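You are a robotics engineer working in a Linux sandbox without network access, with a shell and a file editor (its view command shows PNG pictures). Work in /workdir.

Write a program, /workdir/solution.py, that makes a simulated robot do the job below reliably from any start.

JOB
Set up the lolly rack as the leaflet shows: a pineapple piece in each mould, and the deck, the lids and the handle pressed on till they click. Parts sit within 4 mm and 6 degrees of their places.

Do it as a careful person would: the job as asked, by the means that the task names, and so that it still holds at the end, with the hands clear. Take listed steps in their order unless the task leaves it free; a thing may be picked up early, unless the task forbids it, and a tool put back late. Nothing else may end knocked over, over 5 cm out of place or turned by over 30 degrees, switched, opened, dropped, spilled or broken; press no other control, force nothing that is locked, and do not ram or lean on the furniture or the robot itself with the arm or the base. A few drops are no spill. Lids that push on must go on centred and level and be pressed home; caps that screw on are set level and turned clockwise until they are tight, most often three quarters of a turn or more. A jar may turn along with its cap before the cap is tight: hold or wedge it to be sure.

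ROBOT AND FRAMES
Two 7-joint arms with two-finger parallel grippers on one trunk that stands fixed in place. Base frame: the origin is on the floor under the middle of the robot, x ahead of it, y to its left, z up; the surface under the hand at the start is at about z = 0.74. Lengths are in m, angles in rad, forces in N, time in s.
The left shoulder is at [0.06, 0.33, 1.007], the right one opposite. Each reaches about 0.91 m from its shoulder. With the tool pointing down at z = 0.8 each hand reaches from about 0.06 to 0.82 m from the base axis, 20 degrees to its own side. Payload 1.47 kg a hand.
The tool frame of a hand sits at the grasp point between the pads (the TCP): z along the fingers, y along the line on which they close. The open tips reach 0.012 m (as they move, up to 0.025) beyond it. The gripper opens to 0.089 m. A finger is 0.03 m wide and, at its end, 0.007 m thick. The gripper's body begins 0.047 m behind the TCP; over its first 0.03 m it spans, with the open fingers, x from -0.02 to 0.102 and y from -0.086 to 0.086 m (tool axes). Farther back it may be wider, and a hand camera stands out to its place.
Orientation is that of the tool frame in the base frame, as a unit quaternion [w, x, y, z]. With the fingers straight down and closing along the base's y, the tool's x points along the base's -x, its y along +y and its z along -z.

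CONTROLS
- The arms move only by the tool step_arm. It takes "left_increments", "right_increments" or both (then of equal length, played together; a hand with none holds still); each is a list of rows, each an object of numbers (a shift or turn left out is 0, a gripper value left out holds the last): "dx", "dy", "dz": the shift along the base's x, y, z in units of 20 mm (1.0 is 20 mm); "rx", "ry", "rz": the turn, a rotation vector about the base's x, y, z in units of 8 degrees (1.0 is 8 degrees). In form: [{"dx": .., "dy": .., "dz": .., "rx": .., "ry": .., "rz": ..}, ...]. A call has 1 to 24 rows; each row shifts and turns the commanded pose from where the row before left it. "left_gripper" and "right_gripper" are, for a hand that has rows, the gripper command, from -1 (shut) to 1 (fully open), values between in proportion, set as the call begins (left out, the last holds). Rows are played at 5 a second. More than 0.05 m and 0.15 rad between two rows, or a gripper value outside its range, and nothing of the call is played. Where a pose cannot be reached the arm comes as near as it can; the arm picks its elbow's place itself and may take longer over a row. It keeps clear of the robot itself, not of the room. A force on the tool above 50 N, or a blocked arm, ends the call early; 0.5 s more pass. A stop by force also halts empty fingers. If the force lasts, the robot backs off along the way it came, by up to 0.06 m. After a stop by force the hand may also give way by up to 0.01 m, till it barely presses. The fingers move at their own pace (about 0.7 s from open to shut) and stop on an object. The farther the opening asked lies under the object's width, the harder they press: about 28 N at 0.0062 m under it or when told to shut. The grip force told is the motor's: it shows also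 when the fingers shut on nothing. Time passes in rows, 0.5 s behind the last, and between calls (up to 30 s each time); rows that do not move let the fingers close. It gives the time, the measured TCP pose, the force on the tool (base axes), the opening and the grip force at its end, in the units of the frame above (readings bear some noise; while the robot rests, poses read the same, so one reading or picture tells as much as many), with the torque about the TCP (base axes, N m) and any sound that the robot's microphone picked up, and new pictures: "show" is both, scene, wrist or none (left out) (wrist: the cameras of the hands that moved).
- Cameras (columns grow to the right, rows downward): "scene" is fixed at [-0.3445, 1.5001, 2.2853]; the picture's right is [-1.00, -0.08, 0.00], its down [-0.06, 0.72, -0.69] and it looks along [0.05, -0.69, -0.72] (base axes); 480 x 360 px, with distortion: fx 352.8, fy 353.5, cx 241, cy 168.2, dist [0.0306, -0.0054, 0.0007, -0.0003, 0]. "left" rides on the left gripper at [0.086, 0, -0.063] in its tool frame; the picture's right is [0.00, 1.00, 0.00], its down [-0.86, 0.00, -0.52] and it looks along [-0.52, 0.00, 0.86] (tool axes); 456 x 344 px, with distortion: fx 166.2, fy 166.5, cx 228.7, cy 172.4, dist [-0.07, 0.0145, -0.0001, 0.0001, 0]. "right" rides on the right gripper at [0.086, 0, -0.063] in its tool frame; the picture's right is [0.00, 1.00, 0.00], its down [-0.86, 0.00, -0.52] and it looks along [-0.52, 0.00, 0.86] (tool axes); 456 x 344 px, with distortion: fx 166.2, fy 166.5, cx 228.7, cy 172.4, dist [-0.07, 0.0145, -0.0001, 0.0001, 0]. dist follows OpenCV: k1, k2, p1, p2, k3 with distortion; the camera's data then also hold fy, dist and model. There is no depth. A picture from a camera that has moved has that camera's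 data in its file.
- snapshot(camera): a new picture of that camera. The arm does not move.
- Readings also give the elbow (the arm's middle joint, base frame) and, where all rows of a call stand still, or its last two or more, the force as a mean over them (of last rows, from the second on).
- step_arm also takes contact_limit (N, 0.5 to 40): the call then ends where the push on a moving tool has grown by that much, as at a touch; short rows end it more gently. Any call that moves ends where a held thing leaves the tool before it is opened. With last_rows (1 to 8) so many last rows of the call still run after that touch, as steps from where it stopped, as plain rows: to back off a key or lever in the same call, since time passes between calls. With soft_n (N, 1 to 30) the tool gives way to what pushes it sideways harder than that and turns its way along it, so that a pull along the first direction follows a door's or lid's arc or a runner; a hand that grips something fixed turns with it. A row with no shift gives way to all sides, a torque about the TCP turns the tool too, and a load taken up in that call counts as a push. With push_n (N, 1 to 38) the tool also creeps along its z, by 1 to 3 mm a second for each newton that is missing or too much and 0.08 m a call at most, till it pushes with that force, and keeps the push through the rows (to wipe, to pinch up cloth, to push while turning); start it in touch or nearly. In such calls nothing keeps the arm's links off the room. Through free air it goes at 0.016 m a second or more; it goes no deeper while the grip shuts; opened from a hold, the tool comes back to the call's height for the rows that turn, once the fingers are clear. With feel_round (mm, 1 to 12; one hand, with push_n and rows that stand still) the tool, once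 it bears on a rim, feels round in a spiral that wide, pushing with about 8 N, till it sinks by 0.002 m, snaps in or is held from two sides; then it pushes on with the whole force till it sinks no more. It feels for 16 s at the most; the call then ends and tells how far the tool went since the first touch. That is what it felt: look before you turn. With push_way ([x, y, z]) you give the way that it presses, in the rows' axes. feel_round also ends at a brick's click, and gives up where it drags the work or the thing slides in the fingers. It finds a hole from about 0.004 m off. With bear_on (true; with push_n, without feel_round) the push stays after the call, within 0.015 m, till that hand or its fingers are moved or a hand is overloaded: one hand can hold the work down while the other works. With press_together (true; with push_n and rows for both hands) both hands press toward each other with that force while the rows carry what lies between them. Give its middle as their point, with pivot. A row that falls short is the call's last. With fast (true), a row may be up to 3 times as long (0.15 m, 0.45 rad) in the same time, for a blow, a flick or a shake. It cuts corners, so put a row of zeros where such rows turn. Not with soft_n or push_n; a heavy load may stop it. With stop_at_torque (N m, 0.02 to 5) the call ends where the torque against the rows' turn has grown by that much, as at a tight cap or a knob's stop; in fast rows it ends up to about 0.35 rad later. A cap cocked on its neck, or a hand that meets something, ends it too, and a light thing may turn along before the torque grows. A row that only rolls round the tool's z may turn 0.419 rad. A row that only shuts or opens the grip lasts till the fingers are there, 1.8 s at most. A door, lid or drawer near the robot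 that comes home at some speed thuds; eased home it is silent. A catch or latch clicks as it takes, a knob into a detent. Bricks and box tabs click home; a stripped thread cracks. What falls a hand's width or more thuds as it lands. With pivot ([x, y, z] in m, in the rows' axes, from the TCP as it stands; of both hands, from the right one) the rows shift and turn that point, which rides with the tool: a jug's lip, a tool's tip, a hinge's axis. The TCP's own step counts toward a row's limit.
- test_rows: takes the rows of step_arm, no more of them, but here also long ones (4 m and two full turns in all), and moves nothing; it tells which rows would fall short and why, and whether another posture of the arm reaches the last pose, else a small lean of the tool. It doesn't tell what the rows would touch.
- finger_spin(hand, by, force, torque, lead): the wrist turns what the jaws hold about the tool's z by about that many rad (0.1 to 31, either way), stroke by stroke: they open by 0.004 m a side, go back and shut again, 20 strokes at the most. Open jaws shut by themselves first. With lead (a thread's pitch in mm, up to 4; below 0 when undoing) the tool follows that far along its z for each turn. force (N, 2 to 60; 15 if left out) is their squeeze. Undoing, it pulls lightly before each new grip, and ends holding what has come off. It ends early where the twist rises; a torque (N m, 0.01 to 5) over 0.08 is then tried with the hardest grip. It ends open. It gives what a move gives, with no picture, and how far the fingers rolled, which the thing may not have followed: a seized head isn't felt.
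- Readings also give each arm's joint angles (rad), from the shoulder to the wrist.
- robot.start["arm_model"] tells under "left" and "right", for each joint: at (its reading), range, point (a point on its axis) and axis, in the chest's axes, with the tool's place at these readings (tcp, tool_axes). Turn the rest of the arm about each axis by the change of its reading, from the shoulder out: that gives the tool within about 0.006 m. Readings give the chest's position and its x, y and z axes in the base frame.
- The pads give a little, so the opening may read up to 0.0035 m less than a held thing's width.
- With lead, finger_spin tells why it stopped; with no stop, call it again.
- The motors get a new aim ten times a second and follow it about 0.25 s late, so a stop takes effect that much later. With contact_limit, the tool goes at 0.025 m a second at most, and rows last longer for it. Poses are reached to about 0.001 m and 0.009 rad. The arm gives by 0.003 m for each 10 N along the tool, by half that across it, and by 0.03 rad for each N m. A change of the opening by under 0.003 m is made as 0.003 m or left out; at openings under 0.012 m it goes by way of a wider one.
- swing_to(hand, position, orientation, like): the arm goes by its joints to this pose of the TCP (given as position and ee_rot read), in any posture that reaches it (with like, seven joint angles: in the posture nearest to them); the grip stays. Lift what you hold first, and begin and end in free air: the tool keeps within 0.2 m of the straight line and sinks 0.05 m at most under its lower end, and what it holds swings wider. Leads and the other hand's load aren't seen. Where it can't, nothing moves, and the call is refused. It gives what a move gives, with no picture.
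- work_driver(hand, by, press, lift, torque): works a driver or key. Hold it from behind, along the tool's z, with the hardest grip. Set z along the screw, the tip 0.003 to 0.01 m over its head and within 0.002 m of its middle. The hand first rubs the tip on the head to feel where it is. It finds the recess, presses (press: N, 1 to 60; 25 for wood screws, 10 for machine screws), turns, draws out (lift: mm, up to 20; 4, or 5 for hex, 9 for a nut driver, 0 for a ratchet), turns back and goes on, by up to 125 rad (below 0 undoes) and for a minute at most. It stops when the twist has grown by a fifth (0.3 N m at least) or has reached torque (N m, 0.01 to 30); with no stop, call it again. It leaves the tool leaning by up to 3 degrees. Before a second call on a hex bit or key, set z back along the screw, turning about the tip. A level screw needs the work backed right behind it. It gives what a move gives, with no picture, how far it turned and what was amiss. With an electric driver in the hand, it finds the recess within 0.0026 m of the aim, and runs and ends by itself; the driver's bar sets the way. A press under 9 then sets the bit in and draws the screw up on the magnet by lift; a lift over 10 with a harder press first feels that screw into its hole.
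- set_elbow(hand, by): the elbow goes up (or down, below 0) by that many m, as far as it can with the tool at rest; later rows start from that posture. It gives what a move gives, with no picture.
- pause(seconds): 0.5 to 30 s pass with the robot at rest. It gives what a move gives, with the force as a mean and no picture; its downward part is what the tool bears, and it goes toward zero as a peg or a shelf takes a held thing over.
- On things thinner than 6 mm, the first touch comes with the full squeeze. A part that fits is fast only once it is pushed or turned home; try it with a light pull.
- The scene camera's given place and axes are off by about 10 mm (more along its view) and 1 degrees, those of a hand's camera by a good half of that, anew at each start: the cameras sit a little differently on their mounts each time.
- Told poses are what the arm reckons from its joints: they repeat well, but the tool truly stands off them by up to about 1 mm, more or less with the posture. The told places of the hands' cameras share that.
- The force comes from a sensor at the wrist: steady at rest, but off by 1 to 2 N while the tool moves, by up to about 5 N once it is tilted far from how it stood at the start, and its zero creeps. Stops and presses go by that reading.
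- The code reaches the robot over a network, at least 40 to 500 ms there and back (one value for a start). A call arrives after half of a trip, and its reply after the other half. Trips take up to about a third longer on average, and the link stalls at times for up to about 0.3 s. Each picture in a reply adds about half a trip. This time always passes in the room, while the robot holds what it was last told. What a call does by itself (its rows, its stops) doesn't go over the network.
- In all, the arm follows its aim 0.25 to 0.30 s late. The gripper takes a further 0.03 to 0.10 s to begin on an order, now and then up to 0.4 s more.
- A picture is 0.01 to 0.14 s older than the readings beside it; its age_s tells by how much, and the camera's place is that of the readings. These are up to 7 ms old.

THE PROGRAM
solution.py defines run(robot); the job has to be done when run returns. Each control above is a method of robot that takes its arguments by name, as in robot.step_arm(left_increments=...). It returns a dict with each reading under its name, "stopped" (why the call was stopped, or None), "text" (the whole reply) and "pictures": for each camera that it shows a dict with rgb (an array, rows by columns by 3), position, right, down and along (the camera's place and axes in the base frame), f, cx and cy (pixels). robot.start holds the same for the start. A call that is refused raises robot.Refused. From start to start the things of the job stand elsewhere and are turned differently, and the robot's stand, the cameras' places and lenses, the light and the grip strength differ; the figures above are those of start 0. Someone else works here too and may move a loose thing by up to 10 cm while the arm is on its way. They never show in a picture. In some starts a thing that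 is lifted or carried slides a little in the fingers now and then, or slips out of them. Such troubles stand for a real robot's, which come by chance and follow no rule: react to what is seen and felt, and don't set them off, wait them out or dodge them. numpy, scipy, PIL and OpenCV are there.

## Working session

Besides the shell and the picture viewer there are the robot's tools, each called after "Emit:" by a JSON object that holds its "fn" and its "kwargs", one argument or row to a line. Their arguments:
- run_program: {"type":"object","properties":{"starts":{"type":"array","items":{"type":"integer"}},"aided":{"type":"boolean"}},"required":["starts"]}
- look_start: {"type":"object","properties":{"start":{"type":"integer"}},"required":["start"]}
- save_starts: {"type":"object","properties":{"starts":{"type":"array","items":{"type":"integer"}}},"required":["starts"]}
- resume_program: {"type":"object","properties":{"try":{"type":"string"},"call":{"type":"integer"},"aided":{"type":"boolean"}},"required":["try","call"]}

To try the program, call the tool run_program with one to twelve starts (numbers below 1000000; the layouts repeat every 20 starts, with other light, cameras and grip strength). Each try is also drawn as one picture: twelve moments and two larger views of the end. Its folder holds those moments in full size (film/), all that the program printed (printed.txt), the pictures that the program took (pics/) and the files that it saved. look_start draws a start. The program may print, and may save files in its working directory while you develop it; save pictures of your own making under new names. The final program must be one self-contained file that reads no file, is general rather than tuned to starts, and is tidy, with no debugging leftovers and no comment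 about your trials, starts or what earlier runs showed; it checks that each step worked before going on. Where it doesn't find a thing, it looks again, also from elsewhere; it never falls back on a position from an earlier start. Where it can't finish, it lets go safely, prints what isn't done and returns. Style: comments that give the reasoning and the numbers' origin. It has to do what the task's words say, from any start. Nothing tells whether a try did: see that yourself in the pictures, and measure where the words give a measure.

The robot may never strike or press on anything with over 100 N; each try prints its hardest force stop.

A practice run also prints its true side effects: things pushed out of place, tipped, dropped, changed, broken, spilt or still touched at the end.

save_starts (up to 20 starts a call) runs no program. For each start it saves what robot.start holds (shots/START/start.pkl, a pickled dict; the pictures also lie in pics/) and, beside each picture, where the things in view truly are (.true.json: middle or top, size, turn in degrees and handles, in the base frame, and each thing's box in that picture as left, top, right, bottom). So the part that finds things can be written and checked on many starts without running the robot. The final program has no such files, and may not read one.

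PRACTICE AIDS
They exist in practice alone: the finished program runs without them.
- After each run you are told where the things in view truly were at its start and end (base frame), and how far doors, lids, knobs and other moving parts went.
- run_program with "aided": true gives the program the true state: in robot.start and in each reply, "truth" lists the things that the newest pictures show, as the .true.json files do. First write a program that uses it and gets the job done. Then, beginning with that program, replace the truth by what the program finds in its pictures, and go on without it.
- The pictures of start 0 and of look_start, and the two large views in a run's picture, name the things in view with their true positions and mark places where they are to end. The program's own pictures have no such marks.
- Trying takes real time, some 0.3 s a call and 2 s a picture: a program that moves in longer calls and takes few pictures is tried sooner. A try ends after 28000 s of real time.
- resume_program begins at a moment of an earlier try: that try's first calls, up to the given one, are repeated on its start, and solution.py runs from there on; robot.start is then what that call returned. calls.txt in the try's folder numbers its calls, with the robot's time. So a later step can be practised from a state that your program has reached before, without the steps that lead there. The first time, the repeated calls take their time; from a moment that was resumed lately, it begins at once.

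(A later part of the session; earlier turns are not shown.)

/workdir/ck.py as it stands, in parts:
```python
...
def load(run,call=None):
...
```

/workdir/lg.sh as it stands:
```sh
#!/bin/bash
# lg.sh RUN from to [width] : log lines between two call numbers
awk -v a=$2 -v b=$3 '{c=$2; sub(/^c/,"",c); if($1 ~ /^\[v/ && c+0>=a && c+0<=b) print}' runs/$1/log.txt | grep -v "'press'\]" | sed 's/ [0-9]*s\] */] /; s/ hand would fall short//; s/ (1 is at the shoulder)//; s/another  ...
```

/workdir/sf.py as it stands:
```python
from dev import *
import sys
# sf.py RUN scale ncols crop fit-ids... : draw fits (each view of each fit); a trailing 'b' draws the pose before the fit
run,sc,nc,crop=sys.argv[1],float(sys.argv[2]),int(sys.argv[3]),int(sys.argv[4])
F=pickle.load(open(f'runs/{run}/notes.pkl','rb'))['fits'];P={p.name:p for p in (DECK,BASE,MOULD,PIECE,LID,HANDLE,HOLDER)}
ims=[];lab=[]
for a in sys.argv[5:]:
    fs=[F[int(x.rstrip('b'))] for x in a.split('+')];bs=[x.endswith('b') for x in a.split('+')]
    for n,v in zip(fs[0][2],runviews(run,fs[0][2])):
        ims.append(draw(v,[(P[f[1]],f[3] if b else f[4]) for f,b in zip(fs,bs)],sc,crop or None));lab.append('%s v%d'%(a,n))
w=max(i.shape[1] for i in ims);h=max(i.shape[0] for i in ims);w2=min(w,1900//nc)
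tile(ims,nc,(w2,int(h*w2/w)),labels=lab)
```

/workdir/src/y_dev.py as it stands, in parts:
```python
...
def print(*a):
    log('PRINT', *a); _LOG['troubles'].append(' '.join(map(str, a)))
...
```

View /workdir/v/a.png

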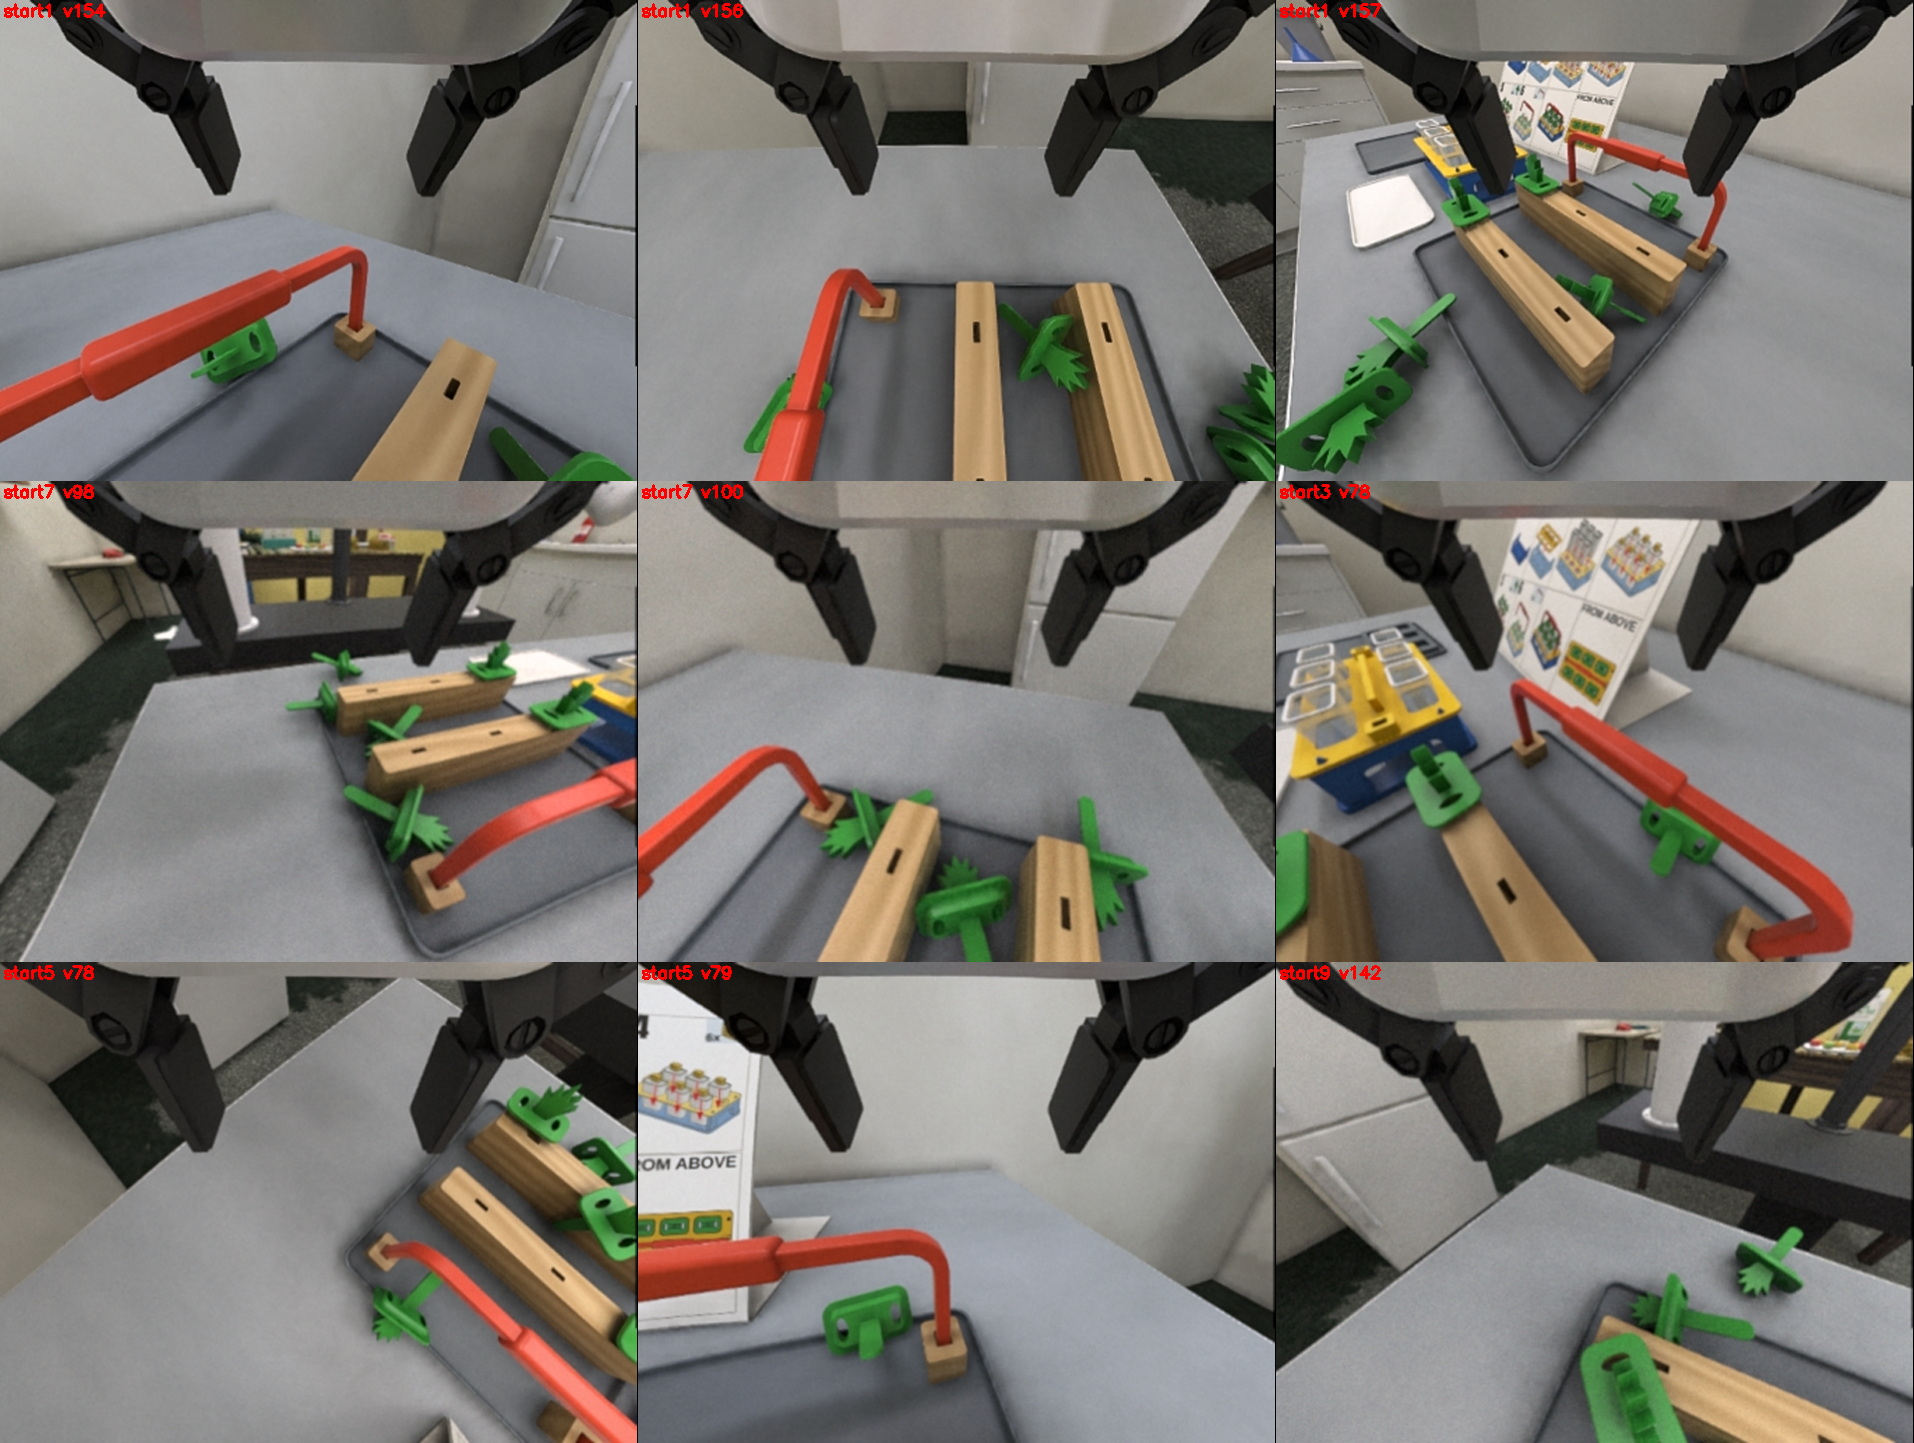

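```bash
cd /workdir
./lg.sh 017_start0 128 136 150 | head -20; echo ...; ./lg.sh 017_start0 238 275 150 | head -30;  echo ...; ./lg.sh 017_start0 476 500 150 | head -14; echo ...; ./lg.sh 017_start0 825 858 150 | head -30
```

```text
[v27 c131] probe (548.3 222.4 801.7 y-87.2 t0.3) lag [0.1, 0.0, -0.2, -0.2, -0.1, 0.1] stop
...
[v27 c243] probe (545.1 220.9 805.7 y-87.7 t0.4) lag [-0.1, 0.2, -0.3, -0.0, 0.1, -0.2] stop
[v27 c245] PRINT starting over: the deck caught on an edge
[v27 c245] advance deck open 1 known 0  CHECKPOINT 245
[v27 c245] put left (546.9 222.5 796.2 y-87.6 t0.3) tilt 0
[v29 c259] fit#17 check_load deck (547.9 222.2 836.6 y-87.6 t0.5) [0.1, 0.0, -4.4, 0.4, 0.4, 0.1] 0.93 272
[v29 c259] fit#18 check_load deck (547.9 222.2 836.6 y-87.6 t0.5) [0.1, 0.0, -4.5, 0.4, 0.4, 0.1] 0.93 272
[v29 c259] fit#19 check_rack base (547.2 220.8 740.2 y-88.1 t0.3) [1.5, 0.4, 0.0, -0.0, -0.0, -0.5] 0.67 34
[v29 c264] probe (546.7 222.9 797.8 y-87.6 t0.3) lag [-0.7, 0.1, 0.3, -0.2, -0.0, -0.0] stop
[v29 c264] press (547.0 223.3 832.5 y92.3 t179.2) part at (546.7 222.9 797.8 y-87.6 t0.3) idle [ 0.2  -0.3  -1.7   0.05  0.02  0.01]
[v29 c272] let_go (545.1 222.7 795.7 y-87.8 t0.3)
[v30 c275] fit#20 sits deck (545.5 223.0 795.5 y-87.8 t0.2) [-0.6, -1.4, -0.7, 0.2, -0.0, -0.3] 0.97 141
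[v30 c275] advance mould open 6 known 0  CHECKPOINT 275
...
[v66 c481] fit#67 take pineapple piece (410.5 139.0 743.5 y-90.3 t0.0) [0.0, 0.0, 0.0, 0.0, 0.0, 0.0] 0.00 0
[v66 c481] PRINT starting over: the pineapple piece is not where it was
[v66 c481] advance pineapple piece open 3 known 2  CHECKPOINT 481
[v70 c495] fit#68 spot_upright pineapple piece (399.1 210.2 742.9 y-82.3 t0.0) [-1.0, 1.3, -1.1, -0.0, 0.0, -4.3] 0.42 40
[v70 c495] fit#69 spot_upright pineapple piece (368.3 138.6 742.9 y-103.2 t0.0) [1.3, 0.5, -1.1, -0.0, 0.0, -1.2] 0.40 18
[v70 c495] fit#70 spot_upright pineapple piece (366.3 256.8 742.5 y-86.1 t0.0) [-7.3, 2.7, -1.5, -0.0, -0.0, 3.9] 0.84 26
[v70 c495] take left (368.5 139.9 743.3 y-102.4 t0.0) g0 cost 0.5 tilt 0 out [ 0.  0. 30.]
[v71 c500] fit#71 take pineapple piece (367.7 139.3 743.3 y-100.6 t0.0) [0.8, -0.7, -0.0, 0.0, 0.0, 1.8] 0.47 16
...
[v129 c827] fit#120 check_load lid (532.7 -90.6 931.0 y174.0 t56.2) [-0.3, -1.2, -1.3, -0.4, -0.3, -0.2] 0.82 63
[v129 c827] fit#121 check_load lid (530.6 -90.3 930.6 y171.4 t56.2) [1.7, -1.2, -1.4, 0.1, 2.3, -1.0] 0.87 67
[v129 c830] ['hand_over', 'pinch'] right [524.9, -121.4, 952.8] F [-2.1, -0.4, 0.1] [-0.12, -0.33, 0.15] gap 0.0092 27.9  
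[v129 c830] let_go (530.2 -89.5 931.1 y171.1 t55.9)
[v131 c834] fit#122 check_load lid (532.3 -90.0 931.6 y172.8 t55.1) [-0.9, -0.7, 0.0, 0.7, -1.6, 0.2] 0.78 85
[v131 c834] fit#123 check_load lid (532.4 -90.1 931.7 y172.9 t55.0) [-1.0, -0.7, 0.2, 0.8, -1.7, 0.2] 0.83 90
[v131 c834] advance lid open 1 known 0  CHECKPOINT 834
[v131 c834] put right (511.2 153.8 830.1 y92.6 t0.2) tilt 8
[v132 c840] fit#124 check_rack deck (543.7 222.8 794.9 y-87.4 t0.2) [0.5, -0.2, -0.0, -0.0, -0.0, -0.0] 0.71 64
[v132 c843] probe (511.4 153.0 836.6 y92.6 t0.2) lag [-0.1, -0.2, 0.2, -0.0, -0.1, 0.0] stop
[v132 c845] PRINT starting over: the lid caught on an edge
[v132 c845] advance lid open 1 known 0  CHECKPOINT 845
[v132 c845] put right (510.9 153.3 830.1 y92.6 t0.2) tilt 8
[v134 c855] fit#125 check_load lid (509.3 152.8 895.4 y92.2 t1.7) [-0.5, 1.2, -4.2, -0.6, -1.9, -0.4] 0.91 105
[v134 c855] fit#126 check_load lid (509.2 152.8 895.3 y91.8 t2.0) [-0.5, 1.2, -4.4, -0.6, -2.1, -0.7] 0.94 105
[v134 c855] fit#127 check_rack deck (543.8 223.6 794.6 y-87.7 t0.2) [-0.8, 0.1, -0.3, -0.0, -0.1, -0.2] 0.84 200
[v134 c858] probe (510.7 154.6 831.7 y91.8 t0.2) lag [-0.6, 0.3, -1.2, 0.1, 0.0, -0.5] stop
[v134 c858] press (511.3 156.0 874.5 y-87.7 t173.8) part at (510.7 154.6 831.7 y91.8 t0.2) idle [-0.8   0.    0.2  -0.01 -0.12  0.  ]
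```

```bash
cd /workdir && ./lg.sh 017_start4 585 615 150 | head -24; echo ...; ./lg.sh 017_start11 468 486 150 | head -12;  echo ...; ./lg.sh 017_start15 560 578 190 | head -14; python - <<'E'
import pickle,numpy as np
np.set_printoptions(precision=2,suppress=True,linewidth=170)
for s in (0,3,4,5,11,13,15):
    T=pickle.load(open(f'runs/017_start{s}/notes.pkl','rb'))['track']
    for h in('left','right'):
        t=[x for x in T if x[1]==h]; q=np.array([x[5] for x in t]); e=np.array([x[4] for x in t])
        print(s,h,'elbow z min %.2f p10 %.2f med %.2f'%(e[:,2].min(),np.percentile(e[:,2],10),np.median(e[:,2])),'qmin',q.min(0),'qmax',q.max(0))
d=pickle.load(open('shots/0/start.pkl','rb'));print(d['arm_model']['right']['range'],d['arm_model']['right']['axis'])
E
```

```text
[v104 c586] fit#99 check_load lid (550.7 -196.2 931.5 y-20.8 t64.2) [-0.8, -0.1, -1.1, -0.1, 0.3, -0.4] 0.92 94
[v104 c586] fit#100 check_load lid (550.7 -196.2 931.5 y-21.0 t64.3) [-0.8, -0.1, -1.1, -0.1, 0.4, -0.6] 0.91 104
[v104 c589] ['hand_over', 'pinch'] left [561.8, -165.6, 951.1] F [-0.7, -0.6, 2.0] [0.08, 0.05, 0.09] gap 0.0091 27.7  
[v104 c589] let_go (550.6 -195.7 931.2 y-21.0 t64.3)
[v106 c593] fit#101 check_load lid (551.0 -195.3 930.5 y-21.3 t64.6) [0.4, 0.7, 0.1, -0.3, 0.5, -0.1] 1.00 112
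[v106 c593] fit#102 check_load lid (551.0 -195.2 930.4 y-21.5 t64.7) [0.4, 0.9, 0.0, -0.4, 0.5, -0.5] 1.00 112
[v106 c593] advance lid open 1 known 0  CHECKPOINT 593
[v106 c593] put left (683.8 60.6 831.3 y-89.4 t0.0) tilt 30
[v107 c598] fit#103 check_rack deck (647.6 127.9 796.3 y-89.9 t0.0) [0.4, 0.5, -0.0, -0.0, 0.0, -0.4] 0.93 40
[v107 c601] probe (683.2 60.2 830.9 y-90.0 t0.1) lag [-0.7, -0.1, 0.3, -0.0, -0.0, -0.1] 
[v107 c602] PRINT starting over: the lid met nothing
[v107 c602] advance lid open 1 known 0  CHECKPOINT 602
[v107 c602] put left (683.8 59.9 831.2 y-89.9 t0.0) tilt 30
[v109 c611] fit#104 check_load lid (682.8 58.8 902.1 y-90.1 t1.4) [0.8, -0.7, 1.5, -0.2, -1.3, -0.1] 0.76 100
[v109 c611] fit#105 check_load lid (682.7 58.7 902.2 y-89.9 t1.5) [1.0, -0.8, 1.6, -0.4, -1.4, 0.1] 0.72 97
[v109 c611] fit#106 check_rack deck (645.6 126.3 796.1 y-89.5 t0.1) [1.5, -2.0, -0.2, 0.0, 0.0, 0.4] 0.78 192
[v109 c614] probe (682.4 58.3 832.8 y-89.5 t0.2) lag [0.2, -0.3, 0.0, 0.2, -0.2, 0.0] stop
[v109 c614] press (681.9 67.4 868.0 y-89.6 t151.0) part at (682.4 58.3 832.8 y-89.5 t0.2) idle [-0.4  -0.2   0.6   0.03  0.    0.05]
...
[v91 c472] fit#82 measure_rack deck (511.7 200.9 796.4 y-91.5 t0.0) [1.1, 0.4, 0.1, -0.0, 0.0, 0.2] 0.51 392
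[v95 c485] fit#83 measure_rack deck (511.4 201.7 796.5 y-91.4 t0.1) [1.2, -3.9, 0.2, -0.0, 0.1, -1.4] 0.62 513
[v95 c485] PRINT starting over: the rack was not where it had been
[v95 c485] advance lid open 6 known 5  CHECKPOINT 485
[v95 c485] put left (549.0 268.8 831.7 y-91.4 t0.1) tilt 0
...
[v97 c561] ['hand_over', 'pinch'] left [527.0, -187.5, 1008.2] F [-0.6, 0.5, 0.4] [0.01, 0.03, 0.12] gap 0.0088 27.6  
[v97 c561] let_go (526.5 -214.9 992.8 y0.1 t59.3)
[v99 c565] fit#96 check_load lid (526.1 -215.0 993.3 y-0.3 t59.7) [-1.0, -0.7, 0.7, -0.3, 0.6, -0.1] 0.90 77
[v99 c565] fit#97 check_load lid (526.1 -215.1 993.3 y-0.3 t59.8) [-1.0, -0.7, 0.7, -0.5, 0.6, -0.1] 0.90 79
[v99 c565] advance lid open 1 known 0  CHECKPOINT 565
[v99 c565] put left (594.1 96.9 831.4 y83.1 t0.1) tilt 0
[v100 c573] fit#98 check_rack deck (558.9 100.4 796.3 y-96.8 t0.1) [0.8, 0.6, -0.1, -0.0, -0.0, 0.1] 0.76 67
[v100 c576] PRINT starting over: the left hand did not get there: stopped in row 15 (left hand): the force on the tool changed by as much as was asked; the commanded pose now lies on the row
[v100 c576] advance lid open 1 known 0  CHECKPOINT 576
[v100 c576] put left (594.6 96.1 831.3 y83.2 t0.1) tilt 0
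0 left elbow z min 1.12 p10 1.19 med 1.26 qmin [ 0.45 -1.31 -2.77  1.25 -1.32  0.04 -2.7 ] qmax [ 2.93  1.09 -0.43  2.75  1.61  2.07  2.75]
0 right elbow z min 0.97 p10 1.01 med 1.20 qmin [-0.24 -1.72 -2.77  0.93 -2.18 -0.64 -2.83] qmax [2.85 1.74 0.6  2.76 1.9  2.62 3.05]
3 left elbow z min 1.10 p10 1.12 med 1.22 qmin [-0.33 -1.4  -2.78  1.28 -1.41  0.36 -2.38] qmax [ 2.88  1.21 -0.17  2.71  1.86  2.16  2.25]
3 right elbow z min 1.13 p10 1.18 med 1.25 qmin [-0.07 -1.13 -2.76  1.36 -1.07 -0.14 -2.93] qmax [2.63 1.09 0.28 2.81 1.33 1.89 2.18]
4 left elbow z min 1.05 p10 1.11 med 1.17 qmin [-0.25 -0.87 -2.77  1.16 -0.54  0.04 -2.96] qmax [ 2.49  1.32 -0.25  2.62  1.84  1.71  2.2 ]
4 right elbow z min 1.13 p10 1.15 med 1.22 qmin [-2.65 -0.95 -0.72  0.98 -0.91 -0.17 -2.34] qmax [1.44 0.96 2.46 2.74 1.23 1.66 2.  ]
5 left elbow z min 1.04 p10 1.15 med 1.22 qmin [ 0.49 -1.59 -2.75  1.02 -1.64  0.2  -2.43] qmax [ 3.06  0.71 -0.6   2.66  1.23  2.4   2.64]
5 right elbow z min 1.10 p10 1.11 med 1.22 qmin [-0.6  -1.17 -2.77  1.   -2.12  0.09 -2.37] qmax [2.72 1.19 1.03 2.68 1.5  1.88 2.08]
11 left elbow z min 1.11 p10 1.16 med 1.25 qmin [-0.17 -1.31 -2.77  1.35 -1.08  0.07 -2.96] qmax [ 2.82  1.21 -0.16  3.    1.39  2.06  2.37]
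11 right elbow z min 1.10 p10 1.15 med 1.26 qmin [-2.19 -0.8  -2.09  1.07 -3.06 -1.45 -3.06] qmax [3.08 1.38 2.54 2.87 2.07 2.14 2.7 ]
13 left elbow z min 1.08 p10 1.15 med 1.21 qmin [-0.29 -0.89 -2.77  1.49 -1.25  0.21 -2.86] qmax [2.93 1.34 0.07 2.92 1.81 1.82 2.25]
13 right elbow z min 0.97 p10 1.01 med 1.19 qmin [-0.06 -1.73 -2.09  1.15 -2.2   0.27 -2.4 ] qmax [3.05 0.85 0.45 2.88 1.36 2.63 2.93]
15 left elbow z min 1.10 p10 1.19 med 1.23 qmin [-0.34 -1.37 -2.48  1.4  -1.36  0.31 -2.22] qmax [ 2.95  0.66 -0.05  2.75  1.35  2.12  2.56]
15 right elbow z min 1.17 p10 1.21 med 1.25 qmin [-0.89 -0.95 -1.84  1.33 -0.73 -0.35 -2.52] qmax [2.21 0.69 0.84 2.88 1.13 1.7  2.18]
[[-3.05433, 3.05433], [-2.02458, 2.05949], [-3.05433, 3.05433], [-0.05236, 3.15905], [-3.05433, 3.05433], [-1.65806, 3.10669], [-3.05433, 3.05433]] [[0.0, 0.0, 1.0], [-0.5966, 0.8025, 0.0], [-0.117, -0.087, 0.9893], [-0.6509, 0.7591, -0.0102], [0.7476, 0.6385, -0.1829], [-0.6494, 0.7604, 0.0002], [0.0002, 0.0005, -1.0]]
```

```bash
cd /workdir && ./lg.sh 017_start3 495 530 200 | head -24; echo ...; ./lg.sh 017_start5 484 500 200 | head -10; echo; cat runs/017_start*/log.txt | grep -E "test:|SHORT" | sed 's/.*\] *//; s/[0-9]\+\.[0-9]\+/N/g; s/rows\? [0-9, to-]*/row /g' | cut -c1-150 | sort | uniq -c | sort -rn | head -12; python sf.py 017_start11 1.5 4 25 82
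```

```text
[v92 c495] advance lid open 4 known 3  CHECKPOINT 495
[v92 c495] put right (505.6 -31.0 830.4 y-92.4 t0.2) tilt 0
[v93 c498] fit#87 check_rack deck (544.6 35.3 795.6 y-92.2 t0.2) [0.2, 0.1, -0.0, 0.0, -0.0, 0.2] 0.52 67
[v93 c501] probe (506.8 -31.2 832.6 y-92.3 t0.5) lag [-0.0, -0.5, -0.4, 0.1, 0.2, -0.1] stop
[v93 c501] press (506.7 -31.4 864.5 y87.7 t179.5) part at (506.8 -31.2 832.6 y-92.3 t0.5) idle [-0.1  -0.2  -0.2   0.03 -0.03  0.  ]
[v93 c507] let_go (506.1 -31.8 830.9 y-92.3 t0.2)
[v94 c510] fit#88 sits lid (506.1 -32.5 830.2 y-92.3 t0.6) [1.2, 0.2, -0.2, -0.2, 0.5, -0.1] 0.94 48
[v94 c510] advance lid open 3 known 3  CHECKPOINT 510
[v94 c510] take right (669.7 -293.5 761.4 y-82.0 t117.6) g1 cost 1.5 tilt 7 out [ 0. 59. 27.]
[v94 c511] PRINT starting over: the right hand finds no free way
[v94 c511] advance lid open 3 known 3  CHECKPOINT 511
[v94 c511] take right (391.4 -278.9 758.1 y82.5 t98.8) g1 cost 0.5 tilt 1 out [ 0.  0. 65.]
[v95 c516] fit#89 take lid (389.8 -278.3 756.2 y82.5 t99.9) [0.4, -2.2, -1.3, 1.1, -0.1, -1.1] 0.93 91
[v95 c519] ['take', 'pinch'] right [393.1, -277.7, 772.6] F [0.1, 2.3, 8.4] [0.41, -0.04, 0.02] gap 0.0552 26.8  
[v95 c520] advance lid open 3 known 2  CHECKPOINT 520
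[v95 c520] hand_over right
[v97 c528] fit#90 check_load lid (513.4 -246.8 929.4 y179.5 t50.0) [0.8, -2.4, 2.1, 0.1, -0.1, -0.0] 0.82 85
[v97 c528] fit#91 check_load lid (513.3 -246.8 929.3 y179.5 t50.0) [0.9, -2.4, 2.0, 0.1, -0.0, -0.2] 0.81 78
...
[v93 c484] probe (624.2 229.4 833.2 y-87.6 t0.3) lag [-0.4, -0.2, -0.3, -0.1, -0.1, 0.3] stop
[v93 c484] press (624.2 229.3 865.1 y92.4 t179.7) part at (624.2 229.4 833.2 y-87.6 t0.3) idle [-0.1   0.1   0.4   0.   -0.02  0.03]
[v93 c489] let_go (622.3 230.3 831.6 y-87.5 t0.8)
[v94 c492] fit#86 sits lid (622.6 229.6 830.4 y-87.6 t1.2) [0.3, -1.1, -0.5, -0.0, 1.1, 0.2] 0.98 49
[v94 c492] advance lid open 4 known 4  CHECKPOINT 492
[v94 c492] take left (501.8 -144.1 800.2 y91.7 t2.1) g0 cost 0.1 tilt 2 out [ 0.  0. 65.]
[v94 c494] test: left: (row 20: joint 1 at its end; short by 0.01 m and 0.087 rad; alt)
[v94 c495] test: left: (row 17: joint 1 at its end; short by 0.003 m and 0.017 rad; alt)
[v94 c496] test: left: (row 19: joint 1 at its end; short by 0.013 m and 0.105 rad; alt)
[v94 c497] test: left: (row 21: joint 1 at its end; short by 0.041 m and 0.0 rad; alt)

     15 test: right hand would fall short: row (row : joint 1 at its end (1 is at the shoulder); short by N m and N rad; another posture of the arm reaches th
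     10 test: right hand would fall short: row (row : joint 2, 7 at its end (1 is at the shoulder); short by N m and N rad; another posture of the arm reaches
      9 test: right hand would fall short: row (row : joint 1, 7 at its end (1 is at the shoulder); short by N m and N rad; another posture of the arm reaches
      7 test: left hand would fall short: row (row : joint 1 at its end (1 is at the shoulder); short by N m and N rad; another posture of the arm reaches the
      3 test: right hand would fall short: row (row : joint 6 at its end (1 is at the shoulder); short by N m and N rad; another posture of the arm reaches th
      2 test: right hand would fall short: row (row : the arm is stretched; short by N m and N rad; another posture of the arm reaches the last pose)
```

View /workdir/v/a.png

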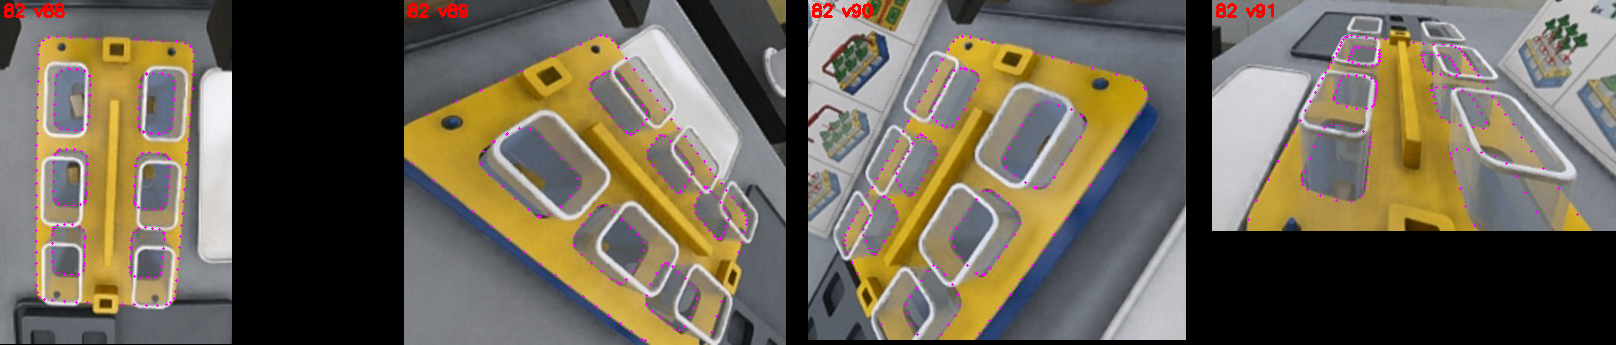

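```bash
cd /workdir && (./lg.sh 017_start9 98 110 150 | tail -7; echo ..;  ./lg.sh 017_start9 355 369 150 | tail -6; echo ..; ./lg.sh 017_start7 208 217 150 | tail -6; echo ..; ./lg.sh 017_start12 1005 1024 150 | tail -5); grep -h "check_load" runs/017_start*/log.txt | wc -l; for s in 0 1 3 4 5 7 9 10 11 12 13 15; do echo -n "$s: "; grep -E "probe" runs/017_start$s/log.txt | awk '{z=$(5); if($NF=="stop") printf "%s ", $7}' | cut -c1-120; echo; done; cat x4.py
```

```text
[v25 c100] fit#14 measure_rack base (606.4 213.2 740.5 y-89.1 t0.2) [-0.0, -0.8, -0.4, 0.1, 0.1, -0.1] 0.92 299
[v25 c100] take left (529.8 500.5 745.2 y-89.9 t0.2) g0 cost 0.0 tilt 0 out [ 0.  0. 40.]
[v26 c105] fit#15 take deck (529.4 500.5 745.0 y-89.9 t0.1) [0.0, -0.4, -0.2, 0.0, 0.0, 0.0] 0.92 118
[v26 c109] ['take', 'pinch'] left [529.8, 500.8, 775.1] F [1.2, -0.5, -0.1] [0.16, 0.15, 0.03] gap 0.0079 28.4  
[v26 c110] ['take'] left [529.9, 500.6, 805.7] F [0.8, -0.3, -0.1] [0.04, 0.11, 0.0] gap 0.0 22.5 stopped in row 7 (left hand): the held t 
[v26 c110] PRINT starting over: the deck slipped from the left hand
[v26 c110] advance deck open 1 known 0  CHECKPOINT 110
..
[v75 c363] PRINT starting over: the rack was not where it had been
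[v75 c363] advance deck open 1 known 0  CHECKPOINT 363
[v75 c363] put left (606.9 213.0 796.9 y-89.1 t0.2) tilt 0
[v75 c369] ['put', 'travel'] left [605.3, 214.4, 873.9] F [1.0, -0.5, 0.6] [0.08, 0.11, 0.02] gap 0.0 21.6 stopped in row 14 (left hand): the held  
[v75 c369] PRINT starting over: the deck slipped from the left hand
[v75 c369] advance deck open 1 known 0  CHECKPOINT 369
..
[v42 c210] ['take', 'pinch'] left [578.6, 581.4, 841.0] F [0.1, -0.1, -0.2] [0.0, 0.0, 0.0] gap 0.0316 28.0  
[v42 c211] advance mould open 3 known 2  CHECKPOINT 211
[v42 c211] put left (587.2 201.5 832.0 y-87.7 t0.2) tilt 0
[v43 c214] fit#44 check_rack deck (551.4 200.1 796.8 y-87.7 t0.2) [-0.1, 0.1, -0.1, 0.0, -0.0, 0.1] 0.50 107
[v43 c217] PRINT starting over: the mould slipped from the left hand
[v43 c217] advance mould open 3 known 2  CHECKPOINT 217
..
[v185 c1019] advance handle open 1 known 0  CHECKPOINT 1019
[v185 c1019] put left (541.4 253.3 798.4 y80.6 t0.2) tilt 30
[v185 c1024] ['put', 'travel'] left [477.6, 321.0, 1028.6] F [-1.3, 1.1, -1.1] [-0.07, -0.24, -0.08] gap 0.0 22.9 stopped in row 10 (left hand): the h
[v185 c1024] PRINT starting over: the handle slipped from the left hand
[v185 c1024] PRINT Given up: the handle could not be put in.
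124
0: 801.7 801.6 801.7 801.8 801.5 801.7 801.5 801.6 801.8 801.7 801.8 801.5 801.6 801.9 801.5 801.6 801.5 801.8 801.4 801.6 

1: 797.5 830.9 831.5 830.9 831.0 831.1 830.6 832.6 833.6 833.5 832.8 

3: 797.0 831.0 830.4 830.4 830.9 831.2 830.1 833.1 833.9 832.6 832.3 833.8 

4: 798.4 831.0 831.2 831.9 832.6 832.2 833.6 832.8 833.8 832.9 832.9 832.8 

5: 797.6 831.5 831.2 830.6 832.3 831.8 831.3 834.0 833.2 833.3 831.8 

7: 797.9 831.8 831.7 831.7 831.0 831.6 833.5 832.6 834.0 831.8 834.2 

9: 796.8 831.6 831.2 830.1 830.7 831.0 828.9 832.7 832.1 833.0 833.5 832.2 833.5 

10: 
11: 797.6 830.9 830.9 831.0 832.1 831.5 830.8 832.5 833.0 834.0 833.2 834.5 835.0 

12: 798.3 831.3 834.5 832.3 832.1 831.6 834.5 832.4 833.6 832.1 833.3 833.4 

13: 796.8 831.8 831.2 831.0 831.5 831.8 830.4 832.0 834.1 832.9 833.6 834.6 831.9 

15: 797.4 830.8 832.6 832.2 830.8 830.8 831.5 834.9 832.6 834.7 834.2 834.2 833.4 

STEPS[:] = [STEPS[0], STEPS[-1]]
```

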